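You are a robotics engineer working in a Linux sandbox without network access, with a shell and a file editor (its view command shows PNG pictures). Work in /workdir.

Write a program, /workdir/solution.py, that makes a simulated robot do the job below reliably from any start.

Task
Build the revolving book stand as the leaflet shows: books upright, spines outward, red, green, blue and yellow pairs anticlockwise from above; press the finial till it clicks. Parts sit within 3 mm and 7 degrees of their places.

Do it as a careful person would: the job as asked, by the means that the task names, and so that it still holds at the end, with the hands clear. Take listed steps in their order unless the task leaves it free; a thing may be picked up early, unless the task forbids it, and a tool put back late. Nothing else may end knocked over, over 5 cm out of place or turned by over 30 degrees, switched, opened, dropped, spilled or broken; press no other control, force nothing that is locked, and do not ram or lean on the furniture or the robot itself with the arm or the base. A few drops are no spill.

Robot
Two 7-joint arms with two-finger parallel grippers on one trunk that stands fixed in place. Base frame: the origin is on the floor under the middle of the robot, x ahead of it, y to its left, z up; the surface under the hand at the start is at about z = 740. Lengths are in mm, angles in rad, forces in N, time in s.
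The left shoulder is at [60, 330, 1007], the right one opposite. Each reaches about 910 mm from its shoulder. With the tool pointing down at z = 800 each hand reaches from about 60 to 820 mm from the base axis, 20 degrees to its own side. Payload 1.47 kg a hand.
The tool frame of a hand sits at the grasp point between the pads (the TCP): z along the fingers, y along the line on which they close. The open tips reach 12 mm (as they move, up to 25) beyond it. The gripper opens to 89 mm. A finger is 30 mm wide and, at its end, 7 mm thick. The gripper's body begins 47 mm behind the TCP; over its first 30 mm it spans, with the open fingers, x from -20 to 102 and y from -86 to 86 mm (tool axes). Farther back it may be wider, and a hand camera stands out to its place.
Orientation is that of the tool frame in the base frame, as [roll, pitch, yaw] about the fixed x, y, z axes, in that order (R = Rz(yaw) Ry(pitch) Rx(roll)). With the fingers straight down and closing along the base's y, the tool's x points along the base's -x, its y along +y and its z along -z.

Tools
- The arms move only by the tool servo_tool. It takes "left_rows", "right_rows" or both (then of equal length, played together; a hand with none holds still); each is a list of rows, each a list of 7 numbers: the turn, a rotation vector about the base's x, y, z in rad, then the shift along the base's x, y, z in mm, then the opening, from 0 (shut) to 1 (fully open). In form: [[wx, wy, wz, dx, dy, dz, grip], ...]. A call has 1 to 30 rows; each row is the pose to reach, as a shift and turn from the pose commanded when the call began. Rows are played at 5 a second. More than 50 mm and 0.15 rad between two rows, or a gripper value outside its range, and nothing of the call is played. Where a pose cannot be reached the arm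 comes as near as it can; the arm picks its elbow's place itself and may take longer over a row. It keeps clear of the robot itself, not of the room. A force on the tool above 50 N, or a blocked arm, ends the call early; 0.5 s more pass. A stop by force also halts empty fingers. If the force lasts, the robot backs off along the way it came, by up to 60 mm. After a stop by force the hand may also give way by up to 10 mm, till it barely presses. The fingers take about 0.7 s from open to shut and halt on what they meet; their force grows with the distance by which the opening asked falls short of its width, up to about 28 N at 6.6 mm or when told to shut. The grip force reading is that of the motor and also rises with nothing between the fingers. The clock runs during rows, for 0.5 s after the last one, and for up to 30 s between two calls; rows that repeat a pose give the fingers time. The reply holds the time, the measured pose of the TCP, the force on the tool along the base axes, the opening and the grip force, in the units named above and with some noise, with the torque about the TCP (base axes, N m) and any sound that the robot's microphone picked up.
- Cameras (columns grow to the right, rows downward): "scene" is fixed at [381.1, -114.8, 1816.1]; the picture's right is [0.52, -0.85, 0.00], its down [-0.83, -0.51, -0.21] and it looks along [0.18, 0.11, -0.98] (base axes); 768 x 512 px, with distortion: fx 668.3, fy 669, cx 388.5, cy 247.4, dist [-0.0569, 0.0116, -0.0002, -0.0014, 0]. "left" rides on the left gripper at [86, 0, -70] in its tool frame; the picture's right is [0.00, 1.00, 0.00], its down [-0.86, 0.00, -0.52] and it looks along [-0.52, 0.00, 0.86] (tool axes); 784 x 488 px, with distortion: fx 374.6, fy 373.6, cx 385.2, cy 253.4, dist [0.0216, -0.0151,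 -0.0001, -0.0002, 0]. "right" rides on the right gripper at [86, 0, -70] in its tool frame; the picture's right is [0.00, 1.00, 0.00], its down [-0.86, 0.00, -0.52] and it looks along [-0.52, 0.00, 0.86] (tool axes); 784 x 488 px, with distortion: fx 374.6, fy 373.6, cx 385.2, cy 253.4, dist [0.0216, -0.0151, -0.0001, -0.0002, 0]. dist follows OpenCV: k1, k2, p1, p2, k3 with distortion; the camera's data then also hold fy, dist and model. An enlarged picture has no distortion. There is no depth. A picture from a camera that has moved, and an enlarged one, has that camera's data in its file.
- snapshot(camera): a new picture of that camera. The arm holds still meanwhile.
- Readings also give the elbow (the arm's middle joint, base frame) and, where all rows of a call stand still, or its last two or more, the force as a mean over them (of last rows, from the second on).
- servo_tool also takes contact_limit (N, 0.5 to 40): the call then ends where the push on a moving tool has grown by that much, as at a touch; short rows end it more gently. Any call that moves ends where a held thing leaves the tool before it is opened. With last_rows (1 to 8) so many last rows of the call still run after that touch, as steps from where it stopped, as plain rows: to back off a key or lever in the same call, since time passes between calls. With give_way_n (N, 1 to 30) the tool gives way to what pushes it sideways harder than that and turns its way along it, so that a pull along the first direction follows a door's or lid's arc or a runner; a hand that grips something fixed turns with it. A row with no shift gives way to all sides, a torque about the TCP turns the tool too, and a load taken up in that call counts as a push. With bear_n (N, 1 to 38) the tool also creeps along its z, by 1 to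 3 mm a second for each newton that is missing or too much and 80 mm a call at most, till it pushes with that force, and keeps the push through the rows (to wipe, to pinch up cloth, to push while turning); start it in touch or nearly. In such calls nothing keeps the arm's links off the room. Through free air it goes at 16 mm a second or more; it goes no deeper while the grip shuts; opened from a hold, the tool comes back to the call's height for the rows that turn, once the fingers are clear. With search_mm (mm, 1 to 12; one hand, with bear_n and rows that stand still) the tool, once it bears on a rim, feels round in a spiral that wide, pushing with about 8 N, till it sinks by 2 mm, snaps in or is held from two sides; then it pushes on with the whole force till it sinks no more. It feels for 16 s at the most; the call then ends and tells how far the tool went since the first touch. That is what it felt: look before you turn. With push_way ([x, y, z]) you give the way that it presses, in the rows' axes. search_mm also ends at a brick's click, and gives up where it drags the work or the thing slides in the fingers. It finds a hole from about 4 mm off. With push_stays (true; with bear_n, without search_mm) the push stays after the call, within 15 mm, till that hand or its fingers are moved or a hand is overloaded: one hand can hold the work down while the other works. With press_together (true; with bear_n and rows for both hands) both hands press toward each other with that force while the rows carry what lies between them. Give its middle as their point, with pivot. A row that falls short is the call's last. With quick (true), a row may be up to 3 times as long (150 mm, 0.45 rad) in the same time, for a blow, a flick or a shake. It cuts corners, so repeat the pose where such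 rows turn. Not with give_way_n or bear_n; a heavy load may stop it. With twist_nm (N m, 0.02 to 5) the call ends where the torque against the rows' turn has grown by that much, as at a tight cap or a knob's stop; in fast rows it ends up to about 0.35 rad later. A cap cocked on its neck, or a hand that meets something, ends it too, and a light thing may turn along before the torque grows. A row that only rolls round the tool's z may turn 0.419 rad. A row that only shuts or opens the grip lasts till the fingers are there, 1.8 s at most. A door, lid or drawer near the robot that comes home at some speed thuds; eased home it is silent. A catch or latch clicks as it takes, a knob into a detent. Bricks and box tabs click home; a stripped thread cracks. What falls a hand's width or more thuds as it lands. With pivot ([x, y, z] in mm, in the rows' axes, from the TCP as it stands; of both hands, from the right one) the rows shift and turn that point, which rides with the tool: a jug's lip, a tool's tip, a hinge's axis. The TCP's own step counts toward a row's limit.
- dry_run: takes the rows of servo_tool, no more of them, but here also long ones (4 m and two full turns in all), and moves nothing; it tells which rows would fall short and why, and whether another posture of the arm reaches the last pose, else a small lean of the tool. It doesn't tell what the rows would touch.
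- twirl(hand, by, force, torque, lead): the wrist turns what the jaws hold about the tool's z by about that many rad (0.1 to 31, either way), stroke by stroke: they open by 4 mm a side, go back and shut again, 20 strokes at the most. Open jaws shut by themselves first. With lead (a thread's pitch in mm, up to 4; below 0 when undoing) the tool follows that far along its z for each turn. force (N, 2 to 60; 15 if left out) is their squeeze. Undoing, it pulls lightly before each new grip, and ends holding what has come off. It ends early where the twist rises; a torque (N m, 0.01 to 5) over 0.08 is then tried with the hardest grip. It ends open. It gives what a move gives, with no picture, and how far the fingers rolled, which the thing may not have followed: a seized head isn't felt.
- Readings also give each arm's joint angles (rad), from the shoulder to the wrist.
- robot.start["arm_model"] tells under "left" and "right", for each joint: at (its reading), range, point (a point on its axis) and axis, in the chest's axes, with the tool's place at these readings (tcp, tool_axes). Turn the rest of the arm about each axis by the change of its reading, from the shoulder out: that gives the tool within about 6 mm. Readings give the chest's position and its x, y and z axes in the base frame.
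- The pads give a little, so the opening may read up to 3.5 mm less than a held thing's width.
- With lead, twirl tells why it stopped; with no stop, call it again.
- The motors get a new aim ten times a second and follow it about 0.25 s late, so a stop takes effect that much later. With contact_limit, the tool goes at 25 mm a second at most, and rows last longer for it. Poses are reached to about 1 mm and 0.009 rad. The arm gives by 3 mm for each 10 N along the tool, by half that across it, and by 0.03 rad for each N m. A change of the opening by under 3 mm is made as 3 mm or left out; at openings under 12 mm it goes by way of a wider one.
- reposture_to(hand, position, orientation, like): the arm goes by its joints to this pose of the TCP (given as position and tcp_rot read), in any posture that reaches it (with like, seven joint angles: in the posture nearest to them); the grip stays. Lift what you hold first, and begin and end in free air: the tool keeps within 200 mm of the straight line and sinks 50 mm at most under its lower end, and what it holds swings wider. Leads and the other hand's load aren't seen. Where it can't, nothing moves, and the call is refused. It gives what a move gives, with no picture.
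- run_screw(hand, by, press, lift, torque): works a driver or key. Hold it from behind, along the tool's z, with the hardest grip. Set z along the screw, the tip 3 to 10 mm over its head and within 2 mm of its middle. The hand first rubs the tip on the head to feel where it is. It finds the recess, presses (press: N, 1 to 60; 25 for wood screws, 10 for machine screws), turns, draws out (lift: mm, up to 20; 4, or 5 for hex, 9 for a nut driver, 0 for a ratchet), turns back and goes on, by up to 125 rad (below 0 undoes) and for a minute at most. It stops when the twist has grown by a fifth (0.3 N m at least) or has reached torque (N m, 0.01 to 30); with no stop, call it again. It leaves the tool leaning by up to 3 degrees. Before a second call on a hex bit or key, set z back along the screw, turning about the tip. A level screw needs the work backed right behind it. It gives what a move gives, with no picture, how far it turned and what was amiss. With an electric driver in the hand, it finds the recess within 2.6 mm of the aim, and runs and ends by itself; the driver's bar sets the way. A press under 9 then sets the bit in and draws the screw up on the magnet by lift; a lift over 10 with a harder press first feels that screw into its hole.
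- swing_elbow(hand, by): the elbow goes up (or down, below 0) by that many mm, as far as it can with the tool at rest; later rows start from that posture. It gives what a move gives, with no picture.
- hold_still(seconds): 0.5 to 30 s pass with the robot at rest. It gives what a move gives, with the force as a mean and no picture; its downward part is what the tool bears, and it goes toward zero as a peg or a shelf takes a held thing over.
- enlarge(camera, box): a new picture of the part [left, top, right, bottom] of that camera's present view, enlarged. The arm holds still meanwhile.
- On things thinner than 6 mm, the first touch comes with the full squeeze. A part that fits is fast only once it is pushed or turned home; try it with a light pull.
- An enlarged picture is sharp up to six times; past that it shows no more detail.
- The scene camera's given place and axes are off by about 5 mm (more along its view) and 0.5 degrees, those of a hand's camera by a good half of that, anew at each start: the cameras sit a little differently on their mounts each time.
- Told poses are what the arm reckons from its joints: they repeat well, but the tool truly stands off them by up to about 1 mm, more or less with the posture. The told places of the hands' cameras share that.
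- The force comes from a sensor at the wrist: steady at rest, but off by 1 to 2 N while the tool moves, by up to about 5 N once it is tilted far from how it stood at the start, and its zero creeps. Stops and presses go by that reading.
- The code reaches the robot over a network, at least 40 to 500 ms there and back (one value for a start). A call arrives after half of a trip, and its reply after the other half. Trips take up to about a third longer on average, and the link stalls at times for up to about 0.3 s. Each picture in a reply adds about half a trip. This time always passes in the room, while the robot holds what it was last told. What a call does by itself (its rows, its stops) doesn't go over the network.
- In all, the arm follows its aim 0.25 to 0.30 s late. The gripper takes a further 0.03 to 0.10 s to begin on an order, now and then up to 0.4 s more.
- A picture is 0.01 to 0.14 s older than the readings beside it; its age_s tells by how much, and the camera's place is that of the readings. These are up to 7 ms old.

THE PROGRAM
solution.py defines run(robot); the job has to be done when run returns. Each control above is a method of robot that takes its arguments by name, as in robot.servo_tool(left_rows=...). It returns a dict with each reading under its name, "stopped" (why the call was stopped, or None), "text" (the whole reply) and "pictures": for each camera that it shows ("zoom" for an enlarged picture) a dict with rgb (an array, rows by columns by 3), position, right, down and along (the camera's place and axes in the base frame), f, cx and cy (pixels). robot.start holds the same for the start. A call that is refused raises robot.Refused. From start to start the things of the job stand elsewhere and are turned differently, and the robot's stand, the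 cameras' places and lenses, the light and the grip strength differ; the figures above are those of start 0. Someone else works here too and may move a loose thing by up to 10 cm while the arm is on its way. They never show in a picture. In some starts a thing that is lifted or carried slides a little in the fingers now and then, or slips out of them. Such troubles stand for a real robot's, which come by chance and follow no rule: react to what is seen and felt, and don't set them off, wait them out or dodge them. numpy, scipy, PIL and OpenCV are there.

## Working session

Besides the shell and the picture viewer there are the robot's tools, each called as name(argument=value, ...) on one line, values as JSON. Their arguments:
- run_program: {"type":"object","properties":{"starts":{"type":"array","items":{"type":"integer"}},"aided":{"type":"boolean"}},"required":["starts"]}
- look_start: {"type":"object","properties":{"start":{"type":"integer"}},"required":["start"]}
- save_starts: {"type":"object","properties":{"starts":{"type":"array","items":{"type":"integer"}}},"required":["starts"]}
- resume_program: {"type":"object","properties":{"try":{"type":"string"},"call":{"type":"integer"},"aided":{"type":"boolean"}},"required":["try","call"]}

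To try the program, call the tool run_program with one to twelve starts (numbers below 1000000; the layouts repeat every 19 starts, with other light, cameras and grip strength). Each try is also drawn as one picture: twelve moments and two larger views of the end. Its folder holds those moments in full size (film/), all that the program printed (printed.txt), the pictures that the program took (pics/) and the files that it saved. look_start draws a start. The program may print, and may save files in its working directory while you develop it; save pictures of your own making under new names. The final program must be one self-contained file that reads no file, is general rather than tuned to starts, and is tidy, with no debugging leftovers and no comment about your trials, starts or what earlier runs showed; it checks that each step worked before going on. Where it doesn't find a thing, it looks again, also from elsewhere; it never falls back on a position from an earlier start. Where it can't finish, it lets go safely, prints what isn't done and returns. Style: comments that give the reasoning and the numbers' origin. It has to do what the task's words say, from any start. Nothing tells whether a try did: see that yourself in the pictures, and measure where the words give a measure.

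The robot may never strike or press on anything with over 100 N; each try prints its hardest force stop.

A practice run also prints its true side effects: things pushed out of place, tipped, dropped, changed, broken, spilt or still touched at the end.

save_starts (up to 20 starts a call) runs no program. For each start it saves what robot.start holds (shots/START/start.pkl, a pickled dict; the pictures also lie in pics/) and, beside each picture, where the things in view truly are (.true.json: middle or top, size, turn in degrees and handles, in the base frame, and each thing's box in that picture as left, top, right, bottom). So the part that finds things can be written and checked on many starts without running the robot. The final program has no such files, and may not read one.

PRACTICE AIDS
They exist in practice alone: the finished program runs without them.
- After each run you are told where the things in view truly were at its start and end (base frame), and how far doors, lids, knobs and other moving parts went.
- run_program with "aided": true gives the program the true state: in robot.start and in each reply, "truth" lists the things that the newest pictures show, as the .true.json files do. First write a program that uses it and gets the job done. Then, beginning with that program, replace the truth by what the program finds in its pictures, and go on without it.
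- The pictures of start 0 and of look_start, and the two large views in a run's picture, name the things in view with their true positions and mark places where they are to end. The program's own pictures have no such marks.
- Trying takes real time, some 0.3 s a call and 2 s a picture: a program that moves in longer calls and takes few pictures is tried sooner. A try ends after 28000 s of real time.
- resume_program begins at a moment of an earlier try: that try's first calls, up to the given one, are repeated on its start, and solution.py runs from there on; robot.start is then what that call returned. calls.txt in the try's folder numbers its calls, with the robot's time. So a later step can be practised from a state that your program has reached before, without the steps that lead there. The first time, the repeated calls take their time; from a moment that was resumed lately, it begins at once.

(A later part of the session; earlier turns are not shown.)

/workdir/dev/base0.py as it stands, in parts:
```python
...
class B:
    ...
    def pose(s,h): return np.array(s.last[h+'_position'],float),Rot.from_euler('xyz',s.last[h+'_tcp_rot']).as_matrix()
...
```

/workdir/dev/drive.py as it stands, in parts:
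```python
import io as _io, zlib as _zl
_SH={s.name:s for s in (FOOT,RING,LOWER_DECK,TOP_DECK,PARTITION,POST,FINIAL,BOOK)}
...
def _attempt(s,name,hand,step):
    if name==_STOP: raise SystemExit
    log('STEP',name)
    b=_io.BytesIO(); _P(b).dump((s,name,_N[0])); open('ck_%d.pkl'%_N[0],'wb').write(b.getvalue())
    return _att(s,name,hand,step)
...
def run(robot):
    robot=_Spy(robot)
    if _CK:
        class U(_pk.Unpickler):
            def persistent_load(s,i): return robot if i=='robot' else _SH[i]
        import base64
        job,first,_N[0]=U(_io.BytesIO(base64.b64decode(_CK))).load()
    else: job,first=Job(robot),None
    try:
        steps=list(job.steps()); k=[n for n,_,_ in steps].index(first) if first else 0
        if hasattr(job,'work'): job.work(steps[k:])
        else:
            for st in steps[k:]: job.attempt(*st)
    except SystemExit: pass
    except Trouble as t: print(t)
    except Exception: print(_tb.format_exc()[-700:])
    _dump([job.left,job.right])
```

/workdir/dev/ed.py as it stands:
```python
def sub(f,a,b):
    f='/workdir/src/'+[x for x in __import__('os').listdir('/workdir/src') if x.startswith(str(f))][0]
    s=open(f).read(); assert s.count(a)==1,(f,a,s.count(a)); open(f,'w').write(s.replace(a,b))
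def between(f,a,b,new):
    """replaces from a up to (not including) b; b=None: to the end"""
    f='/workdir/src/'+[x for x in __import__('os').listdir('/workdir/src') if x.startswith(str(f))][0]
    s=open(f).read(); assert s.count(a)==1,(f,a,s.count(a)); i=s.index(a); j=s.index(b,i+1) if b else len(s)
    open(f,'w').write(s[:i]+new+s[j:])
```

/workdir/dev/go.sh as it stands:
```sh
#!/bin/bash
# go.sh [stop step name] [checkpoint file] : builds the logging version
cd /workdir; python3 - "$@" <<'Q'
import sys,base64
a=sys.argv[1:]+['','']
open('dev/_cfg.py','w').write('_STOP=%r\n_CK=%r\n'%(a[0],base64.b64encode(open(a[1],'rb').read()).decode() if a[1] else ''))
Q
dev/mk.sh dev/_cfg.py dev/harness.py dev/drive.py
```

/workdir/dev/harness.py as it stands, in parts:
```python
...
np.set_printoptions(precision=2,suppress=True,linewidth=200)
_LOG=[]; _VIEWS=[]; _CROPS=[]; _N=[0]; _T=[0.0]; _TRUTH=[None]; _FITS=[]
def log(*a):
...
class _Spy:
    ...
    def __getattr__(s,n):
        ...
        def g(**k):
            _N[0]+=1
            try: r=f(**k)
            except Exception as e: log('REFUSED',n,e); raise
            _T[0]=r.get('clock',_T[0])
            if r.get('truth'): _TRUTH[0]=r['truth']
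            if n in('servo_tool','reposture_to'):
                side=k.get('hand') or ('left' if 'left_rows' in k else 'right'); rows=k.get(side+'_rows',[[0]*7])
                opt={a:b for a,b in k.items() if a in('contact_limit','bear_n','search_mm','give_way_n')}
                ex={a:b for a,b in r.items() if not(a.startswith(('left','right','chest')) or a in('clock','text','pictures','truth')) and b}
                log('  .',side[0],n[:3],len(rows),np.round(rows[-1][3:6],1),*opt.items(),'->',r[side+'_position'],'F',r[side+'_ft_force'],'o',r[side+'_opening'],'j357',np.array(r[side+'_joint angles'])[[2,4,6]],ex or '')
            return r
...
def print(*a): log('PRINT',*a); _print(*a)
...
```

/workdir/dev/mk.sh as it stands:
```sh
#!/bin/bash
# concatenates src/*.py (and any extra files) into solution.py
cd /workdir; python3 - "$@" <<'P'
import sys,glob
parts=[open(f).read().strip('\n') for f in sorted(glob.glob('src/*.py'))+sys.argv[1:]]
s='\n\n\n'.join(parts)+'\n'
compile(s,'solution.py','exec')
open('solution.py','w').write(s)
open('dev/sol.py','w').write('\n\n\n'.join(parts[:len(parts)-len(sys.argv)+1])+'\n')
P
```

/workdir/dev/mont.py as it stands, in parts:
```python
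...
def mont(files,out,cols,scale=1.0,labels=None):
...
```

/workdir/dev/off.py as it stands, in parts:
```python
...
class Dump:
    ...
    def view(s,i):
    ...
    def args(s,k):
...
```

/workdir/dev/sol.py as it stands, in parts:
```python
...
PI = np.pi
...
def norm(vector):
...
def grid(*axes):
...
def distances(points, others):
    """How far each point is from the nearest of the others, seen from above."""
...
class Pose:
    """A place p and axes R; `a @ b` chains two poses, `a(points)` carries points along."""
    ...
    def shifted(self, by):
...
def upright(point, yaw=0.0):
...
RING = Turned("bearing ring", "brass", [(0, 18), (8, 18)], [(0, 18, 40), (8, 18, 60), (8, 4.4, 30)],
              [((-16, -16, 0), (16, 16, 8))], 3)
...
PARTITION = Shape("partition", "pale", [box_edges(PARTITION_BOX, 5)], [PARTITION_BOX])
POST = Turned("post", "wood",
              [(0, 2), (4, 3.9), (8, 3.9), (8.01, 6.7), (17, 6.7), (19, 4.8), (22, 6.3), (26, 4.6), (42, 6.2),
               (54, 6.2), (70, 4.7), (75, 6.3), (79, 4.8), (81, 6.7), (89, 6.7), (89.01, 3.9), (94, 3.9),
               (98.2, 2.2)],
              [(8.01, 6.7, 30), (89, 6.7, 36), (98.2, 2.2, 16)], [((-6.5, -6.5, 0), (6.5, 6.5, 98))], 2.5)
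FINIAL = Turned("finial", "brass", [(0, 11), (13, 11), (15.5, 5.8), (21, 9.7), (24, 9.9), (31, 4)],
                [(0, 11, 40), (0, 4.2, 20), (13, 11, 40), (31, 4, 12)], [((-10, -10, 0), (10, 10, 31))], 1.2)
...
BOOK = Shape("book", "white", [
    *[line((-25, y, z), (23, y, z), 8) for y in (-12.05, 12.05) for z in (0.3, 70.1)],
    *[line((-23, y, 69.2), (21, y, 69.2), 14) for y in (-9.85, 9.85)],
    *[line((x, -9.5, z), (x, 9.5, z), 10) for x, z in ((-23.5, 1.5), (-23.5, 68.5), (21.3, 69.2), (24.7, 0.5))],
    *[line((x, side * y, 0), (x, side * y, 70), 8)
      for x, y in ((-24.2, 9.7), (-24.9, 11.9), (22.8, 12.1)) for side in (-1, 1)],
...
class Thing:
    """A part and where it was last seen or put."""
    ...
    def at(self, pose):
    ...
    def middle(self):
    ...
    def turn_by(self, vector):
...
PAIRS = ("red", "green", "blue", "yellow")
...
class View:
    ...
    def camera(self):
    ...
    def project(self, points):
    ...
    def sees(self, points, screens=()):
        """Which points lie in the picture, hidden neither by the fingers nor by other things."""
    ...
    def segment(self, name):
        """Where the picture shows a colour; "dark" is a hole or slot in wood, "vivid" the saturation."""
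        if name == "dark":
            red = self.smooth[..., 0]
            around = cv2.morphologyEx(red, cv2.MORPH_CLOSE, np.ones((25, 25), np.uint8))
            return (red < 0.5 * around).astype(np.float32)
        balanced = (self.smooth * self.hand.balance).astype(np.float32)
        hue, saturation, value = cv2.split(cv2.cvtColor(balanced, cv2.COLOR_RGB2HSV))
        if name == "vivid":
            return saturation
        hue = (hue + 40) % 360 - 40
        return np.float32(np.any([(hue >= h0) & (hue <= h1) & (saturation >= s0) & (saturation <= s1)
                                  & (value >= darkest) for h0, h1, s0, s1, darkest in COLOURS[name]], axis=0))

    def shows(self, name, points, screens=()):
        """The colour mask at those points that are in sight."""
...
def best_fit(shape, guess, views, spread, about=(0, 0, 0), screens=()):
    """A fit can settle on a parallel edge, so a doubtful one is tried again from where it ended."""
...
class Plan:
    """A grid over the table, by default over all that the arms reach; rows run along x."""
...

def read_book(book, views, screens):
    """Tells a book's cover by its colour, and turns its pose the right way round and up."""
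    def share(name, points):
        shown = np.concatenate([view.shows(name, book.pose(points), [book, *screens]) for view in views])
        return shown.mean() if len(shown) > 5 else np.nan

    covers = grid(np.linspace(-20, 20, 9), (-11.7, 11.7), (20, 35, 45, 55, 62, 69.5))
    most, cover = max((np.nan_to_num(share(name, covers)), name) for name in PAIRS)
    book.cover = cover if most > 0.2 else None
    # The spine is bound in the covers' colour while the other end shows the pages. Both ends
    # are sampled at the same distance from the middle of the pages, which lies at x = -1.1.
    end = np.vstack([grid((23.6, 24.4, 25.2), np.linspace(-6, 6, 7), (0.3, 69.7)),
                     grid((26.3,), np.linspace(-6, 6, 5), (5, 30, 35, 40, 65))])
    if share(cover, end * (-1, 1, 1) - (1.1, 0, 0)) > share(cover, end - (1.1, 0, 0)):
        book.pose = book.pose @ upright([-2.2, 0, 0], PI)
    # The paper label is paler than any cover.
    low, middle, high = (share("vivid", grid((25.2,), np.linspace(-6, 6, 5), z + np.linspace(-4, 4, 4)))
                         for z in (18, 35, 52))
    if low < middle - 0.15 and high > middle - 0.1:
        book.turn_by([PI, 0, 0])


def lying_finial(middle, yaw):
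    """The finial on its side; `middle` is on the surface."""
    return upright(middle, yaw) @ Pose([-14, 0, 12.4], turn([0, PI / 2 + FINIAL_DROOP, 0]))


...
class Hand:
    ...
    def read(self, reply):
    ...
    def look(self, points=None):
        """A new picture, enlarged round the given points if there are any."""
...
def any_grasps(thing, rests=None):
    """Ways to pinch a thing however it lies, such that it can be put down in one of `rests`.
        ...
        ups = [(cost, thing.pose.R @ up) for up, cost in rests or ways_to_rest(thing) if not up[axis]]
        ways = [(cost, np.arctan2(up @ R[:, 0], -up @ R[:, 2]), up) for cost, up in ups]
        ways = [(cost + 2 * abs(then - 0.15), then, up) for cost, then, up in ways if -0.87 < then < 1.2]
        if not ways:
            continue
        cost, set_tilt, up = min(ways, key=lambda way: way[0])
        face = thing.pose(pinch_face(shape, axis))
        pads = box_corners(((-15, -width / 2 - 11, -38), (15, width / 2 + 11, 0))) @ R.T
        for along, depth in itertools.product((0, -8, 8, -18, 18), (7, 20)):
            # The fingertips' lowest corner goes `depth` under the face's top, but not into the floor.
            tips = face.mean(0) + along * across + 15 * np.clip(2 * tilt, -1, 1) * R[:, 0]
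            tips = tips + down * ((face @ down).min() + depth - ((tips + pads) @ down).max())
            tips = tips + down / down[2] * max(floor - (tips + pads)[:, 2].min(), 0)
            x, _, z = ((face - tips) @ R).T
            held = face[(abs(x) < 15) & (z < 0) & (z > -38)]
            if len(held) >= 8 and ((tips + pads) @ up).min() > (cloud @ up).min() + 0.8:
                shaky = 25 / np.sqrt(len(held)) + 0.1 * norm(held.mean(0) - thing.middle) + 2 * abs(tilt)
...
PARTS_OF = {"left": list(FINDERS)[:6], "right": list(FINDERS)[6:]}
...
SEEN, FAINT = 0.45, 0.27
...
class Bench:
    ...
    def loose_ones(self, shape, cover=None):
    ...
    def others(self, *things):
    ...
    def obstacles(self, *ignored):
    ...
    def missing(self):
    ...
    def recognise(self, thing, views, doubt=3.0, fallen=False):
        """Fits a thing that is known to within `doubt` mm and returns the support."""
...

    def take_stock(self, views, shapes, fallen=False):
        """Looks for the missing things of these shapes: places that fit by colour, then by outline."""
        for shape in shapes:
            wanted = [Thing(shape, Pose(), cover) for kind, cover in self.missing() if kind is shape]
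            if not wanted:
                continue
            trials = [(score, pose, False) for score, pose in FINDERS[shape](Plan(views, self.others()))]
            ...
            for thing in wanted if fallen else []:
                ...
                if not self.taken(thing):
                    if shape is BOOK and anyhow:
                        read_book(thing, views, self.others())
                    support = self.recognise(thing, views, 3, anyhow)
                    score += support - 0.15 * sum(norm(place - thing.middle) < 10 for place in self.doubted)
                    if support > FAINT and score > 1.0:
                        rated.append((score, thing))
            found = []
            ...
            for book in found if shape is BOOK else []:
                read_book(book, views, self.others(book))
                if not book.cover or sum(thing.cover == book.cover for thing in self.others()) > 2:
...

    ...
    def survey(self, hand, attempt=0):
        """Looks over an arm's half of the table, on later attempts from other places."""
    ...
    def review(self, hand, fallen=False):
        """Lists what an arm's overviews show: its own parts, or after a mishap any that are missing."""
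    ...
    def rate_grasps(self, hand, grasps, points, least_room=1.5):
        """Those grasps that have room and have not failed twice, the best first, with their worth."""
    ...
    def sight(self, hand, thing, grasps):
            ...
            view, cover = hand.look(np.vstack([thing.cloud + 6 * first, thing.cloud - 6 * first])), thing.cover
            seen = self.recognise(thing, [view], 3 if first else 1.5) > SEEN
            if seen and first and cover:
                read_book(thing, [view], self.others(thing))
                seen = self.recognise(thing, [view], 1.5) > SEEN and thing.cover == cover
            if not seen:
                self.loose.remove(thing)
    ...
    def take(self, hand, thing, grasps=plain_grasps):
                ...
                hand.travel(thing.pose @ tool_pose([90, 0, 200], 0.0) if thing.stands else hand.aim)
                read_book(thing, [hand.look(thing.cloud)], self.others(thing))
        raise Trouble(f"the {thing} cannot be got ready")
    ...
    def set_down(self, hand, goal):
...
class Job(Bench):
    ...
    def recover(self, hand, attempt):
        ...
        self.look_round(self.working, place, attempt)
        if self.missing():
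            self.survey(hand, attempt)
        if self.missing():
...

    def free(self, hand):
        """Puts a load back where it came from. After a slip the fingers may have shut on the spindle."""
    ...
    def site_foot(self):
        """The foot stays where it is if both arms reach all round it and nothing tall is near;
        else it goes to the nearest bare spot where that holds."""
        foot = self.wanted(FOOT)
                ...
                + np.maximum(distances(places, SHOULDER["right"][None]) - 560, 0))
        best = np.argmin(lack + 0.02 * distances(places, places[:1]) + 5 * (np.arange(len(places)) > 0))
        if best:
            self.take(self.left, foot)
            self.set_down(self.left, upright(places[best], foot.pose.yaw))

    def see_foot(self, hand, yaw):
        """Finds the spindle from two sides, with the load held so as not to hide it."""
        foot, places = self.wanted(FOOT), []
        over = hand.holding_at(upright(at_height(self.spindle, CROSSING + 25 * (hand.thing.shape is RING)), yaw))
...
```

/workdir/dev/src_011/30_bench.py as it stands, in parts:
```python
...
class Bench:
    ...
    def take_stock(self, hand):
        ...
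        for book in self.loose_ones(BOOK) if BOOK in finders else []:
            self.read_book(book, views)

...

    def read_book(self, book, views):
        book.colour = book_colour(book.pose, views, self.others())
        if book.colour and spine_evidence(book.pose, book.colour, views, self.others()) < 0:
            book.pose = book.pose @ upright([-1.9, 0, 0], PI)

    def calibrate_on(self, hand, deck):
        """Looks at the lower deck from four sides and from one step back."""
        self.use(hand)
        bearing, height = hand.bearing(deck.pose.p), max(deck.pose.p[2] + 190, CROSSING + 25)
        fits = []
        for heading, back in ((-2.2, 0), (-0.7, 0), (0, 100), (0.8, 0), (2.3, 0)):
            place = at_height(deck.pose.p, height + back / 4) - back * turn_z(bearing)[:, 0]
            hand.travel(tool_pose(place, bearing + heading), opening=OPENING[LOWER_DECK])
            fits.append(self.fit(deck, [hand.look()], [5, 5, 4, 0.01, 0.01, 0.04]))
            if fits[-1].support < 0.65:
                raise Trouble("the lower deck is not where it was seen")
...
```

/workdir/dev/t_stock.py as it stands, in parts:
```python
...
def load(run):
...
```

View /workdir/dev/a.png

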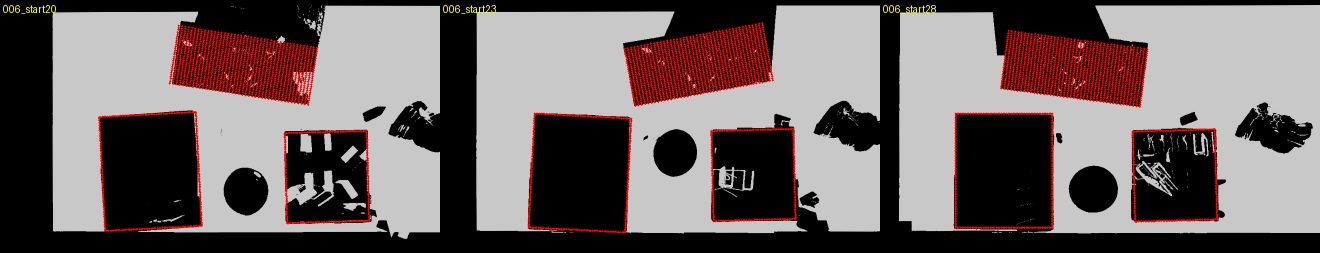

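```bash
cd /workdir/dev && export OMP_NUM_THREADS=1 OPENBLAS_NUM_THREADS=1; cat > t1.py <<'E'
from t_stock import *
b,T=load(sys.argv[1])
rec=Bench.recognise
def r2(s,t,*a):
    p=t.pose.p; r=rec(s,t,*a)
    if t.shape in (POST,PARTITION): print(p[:2].round(),'%.2f'%r,(t.pose.p-p).round(1),end=' | ')
    return r
Bench.recognise=r2
pk=Plan.peaks
def p2(s,*a):
    r=pk(s,*a)
    if a[-1]==6: print('\npeaks',['%.2f'%x[0] for x in r],end=' ')
    return r
Plan.peaks=p2
b.review(b.right); b.review(b.left); print([len(v) for v in b.overviews.values()])
E
python3 t1.py 006_start23 >/tmp/a.txt &  python3 t1.py 011_start4 > /tmp/b.txt; wait; cat /tmp/a.txt /tmp/b.txt | sed 's/  */ /g'
```

```text
peaks ['0.93', '0.68', '0.56', '0.53', '0.50', '0.50'] [ 331. -349.] 0.71 [ 0.6 -0.2 5.1] | [ 331. -295.] 0.68 [0.3 2.1 4.1] | [ 331. -409.] 0.63 [1.1 3.8 5.3] | [390. 119.] 0.25 [0. 0. 0.] | [415. 119.] 0.30 [ 1.1 -0.4 -0.7] | 
peaks ['0.79', '0.49', '0.49', '0.40', '0.36'] [424. 44.] 0.63 [ 0.1 -0.4 2.1] | [385. 44.] 0.49 [-1.6 -1.5 -1.2] | [640. -55.] 0.37 [-8.2 8.4 -6.8] | [338. 48.] 0.77 [1. 0.1 3.1] | [301. 42.] 0.55 [-1.8 3.4 -1.2] | [3, 3]

peaks ['0.72', '0.66', '0.63', '0.61', '0.60', '0.59'] [ 331. -295.] 0.33 [ 6.4 -0.1 2.7] | [ 331. -404.] 0.42 [-3.4 2.5 0.8] | [ 494. -127.] 0.29 [ -1.7 -13.6 0.4] | [ 330. -349.] 0.39 [-1.7 1.5 -0.4] | [ 334. -458.] 0.42 [ 2.7 -1.1 -0.8] | [ 691. -342.] 0.15 [0. 0. 0.] | 
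peaks ['0.85', '0.74', '0.70', '0.69', '0.44', '0.43'] [424. 48.] 0.76 [-0.9 0.4 1.2] | [382. 53.] 0.75 [-0.2 -3.9 1. ] | [298. 54.] 0.72 [ 0.2 -2.6 1.9] | [340. 53.] 0.74 [-0.3 -2.8 1.1] | [366. 282.] 0.43 [-3.3 0.5 1.3] | [421. 281.] 0.38 [-4.4 0.3 1. ] | [4, 4]
```

```bash
cd /workdir/dev && export OMP_NUM_THREADS=1 OPENBLAS_NUM_THREADS=1; cat > t1.py <<'E'
from t_stock import *
import sol
rb=sol.read_book
def r2(book,views,screens):
    p0=book.pose; rb(book,views,screens); flipped=not book.stands
    if flipped: book.turn_by([PI,0,0])
    def share(name, points):
        shown = np.concatenate([view.shows(name, book.pose(points), [book, *screens]) for view in views])
        return '%.2f/%d'%(shown.mean() if len(shown) else -1,len(shown))
    end = np.vstack([grid((23.6, 24.4, 25.2), np.linspace(-6, 6, 7), (0.3, 69.7)),grid((26.3,), np.linspace(-6, 6, 5), (5, 30, 35, 40, 65))])
    q=min([q for q in T if 'book' in q['name']],key=lambda q:norm(book.middle[:2]-q['centre'][:2]))
    print(book.cover,'FLIP' if flipped else '','spine',share(book.cover,end-(1.1,0,0)),share(book.cover,end*(-1,1,1)-(1.1,0,0)),'lmh',[share("vivid", grid((25.2,), np.linspace(-6, 6, 5), z + np.linspace(-4, 4, 4))) for z in (18, 35, 52)],(book.middle-q['centre']).round())
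sol.read_book=r2
b,T=load(sys.argv[1]); b.take_stock(b.overviews['right'],[BOOK])
E
python3 t1.py 006_start19 >/tmp/a.txt &  python3 t1.py 011_start2 > /tmp/b.txt; wait; cat /tmp/a.txt /tmp/b.txt | sed 's/  */ /g'
```

```text
blue FLIP spine 0.27/98 0.17/160 lmh ['0.15/20', '0.48/20', '0.38/19'] [4. 2. 4.]
green spine 0.88/73 0.00/201 lmh ['-1.00/0', '-1.00/0', '-1.00/0'] [0. 2. 4.]
yellow spine 0.41/74 0.04/139 lmh ['0.80/20', '0.81/20', '0.58/8'] [-96. 4. 11.]
green spine 0.00/111 0.00/119 lmh ['0.20/40', '0.20/40', '0.20/40'] [2. 3. 3.]
red spine 0.65/131 0.23/43 lmh ['0.70/40', '0.66/50', '0.49/60'] [1. 4. 5.]
blue spine 0.78/144 0.48/61 lmh ['0.43/52', '0.45/54', '0.33/60'] [1. 4. 5.]
yellow spine 0.76/132 0.15/123 lmh ['0.73/40', '0.77/40', '0.47/40'] [-69. 0. 4.]
red FLIP spine 0.34/53 0.00/26 lmh ['0.28/20', '0.52/20', '0.48/20'] [ 0. -0. 3.]
red spine 0.87/109 0.07/153 lmh ['0.67/24', '0.58/24', '0.13/24'] [-1. 0. -1.]
red spine 0.64/132 0.13/123 lmh ['0.75/40', '0.73/40', '0.40/40'] [-0. -0. -1.]
green spine 0.61/87 0.07/118 lmh ['0.40/28', '0.35/28', '0.33/31'] [ 0. -0. -1.]
green spine 0.54/153 0.00/186 lmh ['0.43/40', '0.42/40', '0.23/40'] [-0. 0. -1.]
blue spine 0.09/125 0.22/153 lmh ['0.19/40', '0.19/40', '0.29/40'] [-3. -2. -1.]
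yellow spine 0.92/110 0.07/170 lmh ['0.70/40', '0.69/40', '0.46/40'] [96. 34. -9.]
yellow spine 0.75/125 0.01/93 lmh ['0.61/39', '0.77/40', '0.24/40'] [-1. 69. 3.]
blue spine 0.47/106 0.05/58 lmh ['0.20/40', '0.22/40', '0.30/40'] [ 0. 1. -1.]
```

```bash
cd /workdir/dev && export OMP_NUM_THREADS=1 OPENBLAS_NUM_THREADS=1; python3 - <<'E'
from ed import *
sub(14,'''        if name == "vivid":
            return saturation
''','')
sub(14,'''"dark" is a hole or slot in wood, "vivid" the saturation."""
''','''"dark" is a hole or slot in wood. "paper" is no mask
        but the log of the weakest channel, in which paper outshines any cover in the same light."""
        if name == "paper":
            return np.log(self.smooth.min(2) + 10)
''')
E
./mk.sh; cat > t1.py <<'E'
from off import *
R=[]
for run in sys.argv[1:]:
  D=Dump(run)
  for k,f in enumerate(D.fits):
    if f['shape']!='book' or len(f['views'])!=2 or f['support']<.6: continue
    a=D.args(k)
    for view in a['views']:
      sp=[1.5,1.5,2,.004,.004,.02]; p=Pose(*f['pose']); scr=a['screens']
      f0=best_fit(BOOK,p,[view],sp,BOOK.middle,scr); f1=best_fit(BOOK,p@upright([-2.2,0,0],PI),[view],sp,BOOK.middle,scr)
      def share(book,name, points):
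        shown = view.shows(name, book.pose(points), [book, *scr]); return shown.mean() if len(shown)>5 else np.nan
      b0,b1=Thing(BOOK,f0.pose),Thing(BOOK,f1.pose)
      covers = grid(np.linspace(-20, 20, 9), (-11.7, 11.7), (20, 35, 45, 55, 62, 69.5))
      most, cover = max((np.nan_to_num(share(b0,name, covers)), name) for name in PAIRS)
      end = np.vstack([grid((23.6, 24.4, 25.2), np.linspace(-6, 6, 7), (69.7,)),grid((26.3,), np.linspace(-6, 6, 5), (15,22,35, 65))])
      ev=[share(b,cover,end-(1.1,0,0))-share(b,cover,end*(-1,1,1)-(1.1,0,0)) for b in (b0,b1)]
      lmh=[[share(b,"paper", grid((25.2,), np.linspace(-6, 6, 5), z + np.linspace(-4, 4, 4))) for z in (18, 35, 52)] for b in (b0,b1)]
      R.append([PAIRS.index(cover),most,f0.support,f0.support-f1.support,ev[0],-ev[1],lmh[0][2]-lmh[0][1],lmh[0][0]-lmh[0][1],lmh[1][2]-lmh[1][1],lmh[1][0]-lmh[1][1]])
R=np.array(R); print(len(R),'cover most support dsupport ev0 ev1 high-mid low-mid (fore)high-mid low-mid')
for q in (0,5,50,95,100): print(q,np.nanpercentile(R,q,axis=0))
E
python3 t1.py 011_start2 011_start11 >/tmp/a.txt &  python3 t1.py 011_start9 010_start0 010_start2 010_start11 > /tmp/b.txt; wait; cat /tmp/a.txt /tmp/b.txt
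```

```text
28 cover most support dsupport ev0 ev1 high-mid low-mid (fore)high-mid low-mid
0 [ 0.    0.29  0.74 -0.    0.    0.43  0.83 -0.33 -0.   -1.08]
5 [ 0.    0.35  0.81  0.03  0.24  0.46  0.85 -0.33  0.   -1.  ]
50 [ 1.    1.    0.92  0.26  0.69  0.78  1.05 -0.23  0.07 -0.68]
95 [ 3.    1.    0.98  0.33  1.    1.    1.19 -0.04  0.14 -0.32]
100 [ 3.    1.    0.99  0.36  1.    1.    1.27 -0.04  0.15 -0.1 ]
34 cover most support dsupport ev0 ev1 high-mid low-mid (fore)high-mid low-mid
0 [ 0.    0.29  0.71  0.09  0.33  0.46  0.98 -0.26 -0.   -1.14]
5 [ 0.    0.29  0.81  0.14  0.64  0.51  0.98 -0.26  0.   -1.11]
50 [ 0.    1.    0.93  0.25  0.77  0.88  1.03 -0.25  0.08 -0.9 ]
95 [ 3.    1.    0.98  0.34  1.    1.    1.05 -0.25  0.18 -0.5 ]
100 [ 3.    1.    0.98  0.37  1.    1.    1.05 -0.24  0.22 -0.42]
```

```bash
cd /workdir/dev && export OMP_NUM_THREADS=1 OPENBLAS_NUM_THREADS=1; python3 - <<'E'
from ed import *
between(16,'def read_book','def lying_finial','''def shown_on(thing, name, points, views, screens):
    """The mean of a mask over those of a thing's own points that are in sight; NaN if few are."""
    shown = np.concatenate([view.shows(name, thing.pose(points), [thing, *screens]) for view in views])
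    return shown.mean() if len(shown) > 5 else np.nan


def cover_of(book, views, screens):
    covers = grid(np.linspace(-20, 20, 9), (-11.7, 11.7), (20, 35, 45, 55, 62, 69.5))
    share, cover = max((np.nan_to_num(shown_on(book, name, covers, views, screens)), name) for name in PAIRS)
    return cover if share > 0.2 else None


def spine_evidence(book, views, screens):
    """Above zero if the +x end is the spine: that end is bound in the covers' colour, while the
    other shows the pages. Both are sampled equally far from the pages' middle at x = -1.1."""
    end = np.vstack([grid((23.6, 24.4, 25.2), np.linspace(-6, 6, 7), (69.7 if book.pose.R[2, 2] > 0 else 0.3,)),
                     grid((26.3,), np.linspace(-6, 6, 5), (5, 31, 39, 65))])
    spine, fore = (shown_on(book, book.cover, end * (side, 1, 1) - (1.1, 0, 0), views, screens) for side in (1, -1))
    return np.nan_to_num(spine, nan=0.4) - np.nan_to_num(fore, nan=0.4)


def label_is_low(book, views, screens):
    """The label is 0.8 to 1.3 lighter than the spine, on the scale of the "paper" map."""
    low, middle, high = (shown_on(book, "paper", grid((25.2,), np.linspace(-6, 6, 5), z + np.linspace(-4, 4, 4)),
                                  views, screens) for z in (18, 35, 52))
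    return low > middle + 0.35 and low > high + 0.35


''')
sub(30,'''                    if shape is BOOK and anyhow:
                        read_book(thing, views, self.others())
                    support = self.recognise(thing, views, 3, anyhow)
''','''                    support = self.recognise(thing, views, 3, anyhow)
                    if shape is BOOK and anyhow and support > FAINT:
                        support = self.read_book(thing, views)
''')
sub(30,'read_book(book, views, self.others(book))','self.read_book(book, views)')
sub(30,'''            seen = self.recognise(thing, [view], 3 if first else 1.5) > SEEN
            if seen and first and cover:
                read_book(thing, [view], self.others(thing))
                seen = self.recognise(thing, [view], 1.5) > SEEN and thing.cover == cover
            if not seen:''','''            support = self.recognise(thing, [view], 3 if first else 1.5)
            if first and cover and support > FAINT:
                support = self.read_book(thing, [view])
            if support < SEEN or thing.cover != cover:''')
sub(30,'read_book(thing, [hand.look(thing.cloud)], self.others(thing))','self.read_book(thing, [hand.look(thing.cloud)])')
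sub(30,'''    def take_stock(''','''    def read_book(self, book, views):
        """Tells a book's cover, turns its pose the right way round and up, and returns the support."""
        screens, lean, ways = self.others(book), 0.004 if norm(book.slant) < 0.03 else 0.03, []
        book.cover = cover_of(book, views, screens)
        if not book.cover:
            return 0.0
        for way in (book.at(book.pose), book.at(book.pose @ upright([-2.2, 0, 0], PI))):
            if label_is_low(way, views, screens):
                way.turn_by([PI, 0, 0])
            ways.append(self.fit(book, views, 1.5, 2, lean, 0.03, way.pose))
        fit = max(ways, key=lambda fit: fit.support + 0.3 * spine_evidence(book.at(fit.pose), views, screens))
        book.pose = fit.pose
        return fit.support

    def take_stock(''')
between(40,'''        if self.missing():
            self.survey(hand''','    def free','''        for looker in (hand, self.left if hand is self.right else self.right):
            if any(shape in PARTS_OF[hand.side] for shape, _ in self.missing()):
                self.survey(looker, attempt)

''')
E
./mk.sh; (python3 t_stock.py 006_start19 011_start11 > /tmp/a.txt 2>&1 &  python3 t_stock.py 011_start2 006_start24 >/tmp/b.txt 2>&1; wait); cat /tmp/a.txt /tmp/b.txt; python3 - <<'E'
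import pickle,numpy as np
np.set_printoptions(precision=1,suppress=True)
for n,p,R,c in pickle.load(open('/tmp/stock_006_start24.pkl','rb')):
    if n in('finial','partition','foot','lower deck','top deck','bearing ring'): print(n,p,R[:,2] if n=='finial' else '',end='; ')
E
```

```text
006_start19 missing []  | partition d459 aside w5 tilt 0.40 room 11.4 cost 7 42s 0.5s
011_start11 missing []  45s 0.3s
011_start2 missing []  41s 0.3s
006_start24 missing []  | finial d0 None 39s 0.4s
foot [ 558.9 -120.   742.1] ; lower deck [570.2 195.2 751. ] ; top deck [404.2 194.8 750.9] ; partition [484.6  45.9 750. ] ; partition [441.6  46.  749.7] ; partition [400.2  46.1 750. ] ; partition [360.4  42.5 746.2] ; bearing ring [580.7  81.2 750.4] ; finial [547.4 -42.6 753.2] [-1.   0.3 -0.1]; 
```

```bash
cd /workdir/dev && export OMP_NUM_THREADS=1 OPENBLAS_NUM_THREADS=1; cat > t1.py <<'E'
from t_stock import *
out=[];lab=[]
for r in sys.argv[1:]:
    b,T=load(r); S=pickle.load(open('/tmp/stock_%s.pkl'%r,'rb')); p=[Pose(p,R) for n,p,R,c in S if n=='finial'][0]; m=p([0,0,15])
    v=min(b.overviews['left']+b.overviews['right'],key=lambda v:norm((v.camera.p-m)[:2])+999*(not v.sees(m[None])[0]))
    x,y=np.mgrid[70:-70:-.5,70:-70:-.5]; U=v.project(m+np.c_[x.ravel(),y.ravel(),0*x.ravel()]).astype(np.float32)
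    out.append(cv2.remap(v.rgb,U[:,0].reshape(x.shape),U[:,1].reshape(x.shape),cv2.INTER_CUBIC)); lab.append(r)
mont(out,'/workdir/dev/a.png',5,1,lab)
E
python3 t1.py 006_start24 006_start23 006_start22 006_start25 006_start29
```

```text
(no output)
```

View /workdir/dev/a.png

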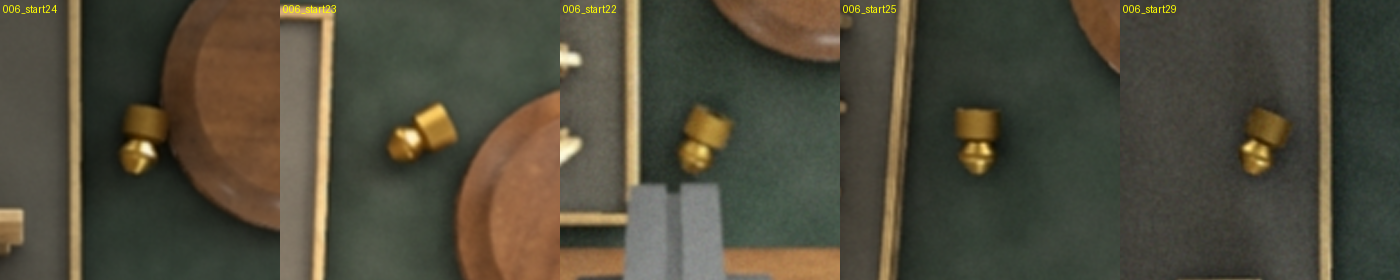

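```bash
cd /workdir/dev && python3 - <<'E'
from ed import *
sub(25,'(0, -8, 8, -18, 18)','(0, -6, 6, -12, 12, -20, 20)')
sub(40,'''        """The foot stays where it is if both arms reach all round it and nothing tall is near;
        else it goes to the nearest bare spot where that holds."""''','''        """The foot stays where it is if both arms reach all round it, nothing tall is near and it
        does not hem the finial in; else it goes to the nearest bare spot where that holds."""''')
sub(40,'''        best = np.argmin(lack''','''        for finial in self.loose_ones(FINIAL):
            if not self.rate_grasps(self.left, any_grasps(finial), self.obstacles(finial), 3):
                lack += np.maximum(115 - distances(places, finial.middle[None]), 0)
        best = np.argmin(lack''')
sub(40,'''            self.set_down(self.left, upright(places[best], foot.pose.yaw))
''','''            self.set_down(self.left, upright(places[best], foot.pose.yaw))
            for ring in self.loose_ones(RING):
                if norm(ring.pose.p - places[0]) < 30:
                    ring.pose = ring.pose.shifted(places[best] - places[0])
''')
s=open('go.sh').read()
s=s.replace("import sys,base64","import sys,base64,os").replace("write('_STOP=%r\\n_CK=%r\\n'%(a[0],","write('_SKIP=%r\\n_DROP=%r\\n_STOP=%r\\n_CK=%r\\n'%(os.environ.get('SKIP','@'),os.environ.get('DROP','@'),a[0],")
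open('go.sh','w').write(s)
s=open('drive.py').read()
s=s.replace("""    log('STEP',name)
""","""    if _re.search(_SKIP,name): return True
    log('STEP',name)
    _PLAN[:]=[int(_RNG[0].integers(2,55))] if _re.search(_DROP,name) else []
""").replace("import io as _io,","import re as _re, io as _io,")
s=s.replace("""    try:
        steps=list""","""    _JOB[:]=[job]; _RNG[:]=[np.random.default_rng(int(abs(sum(robot.start['left_position'])*10)+robot.start['pictures']['left']['rgb'].sum()%1000))]
    try:
        steps=list""")
open('drive.py','w').write(s)
s=open('harness.py').read()
s=s.replace("_LOG=[];","_PLAN=[]; _RNG=[]; _JOB=[]; _LOG=[];")
s=s.replace("""            try: r=f(**k)
""","""            drop=False
            if _PLAN and n=='servo_tool' and _JOB[0].working.thing:
                h=_JOB[0].working; key=h.side+'_rows'
                if len(k[key])>_PLAN[0]:
                    i=_PLAN.pop(); drop=True; k=dict({key:k[key][:i+2]}); log('DROP',h.thing)
                    for row in k[key][i:]: row[6]=(h.grasp.width+12)/89
                else: _PLAN[0]-=len(k[key])
            try:
                r=f(**k)
                if drop: _N[0]+=1; r=dict(f(**{key:[[0]*7]}),stopped='the held thing left the tool')
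""")
open('harness.py','w').write(s)
E
SKIP='partition|post|book|right' ./go.sh; cat _cfg.py | cut -c1-80
```

```text
_SKIP='partition|post|book|right'
_DROP='@'
_STOP=''
_CK=''
```

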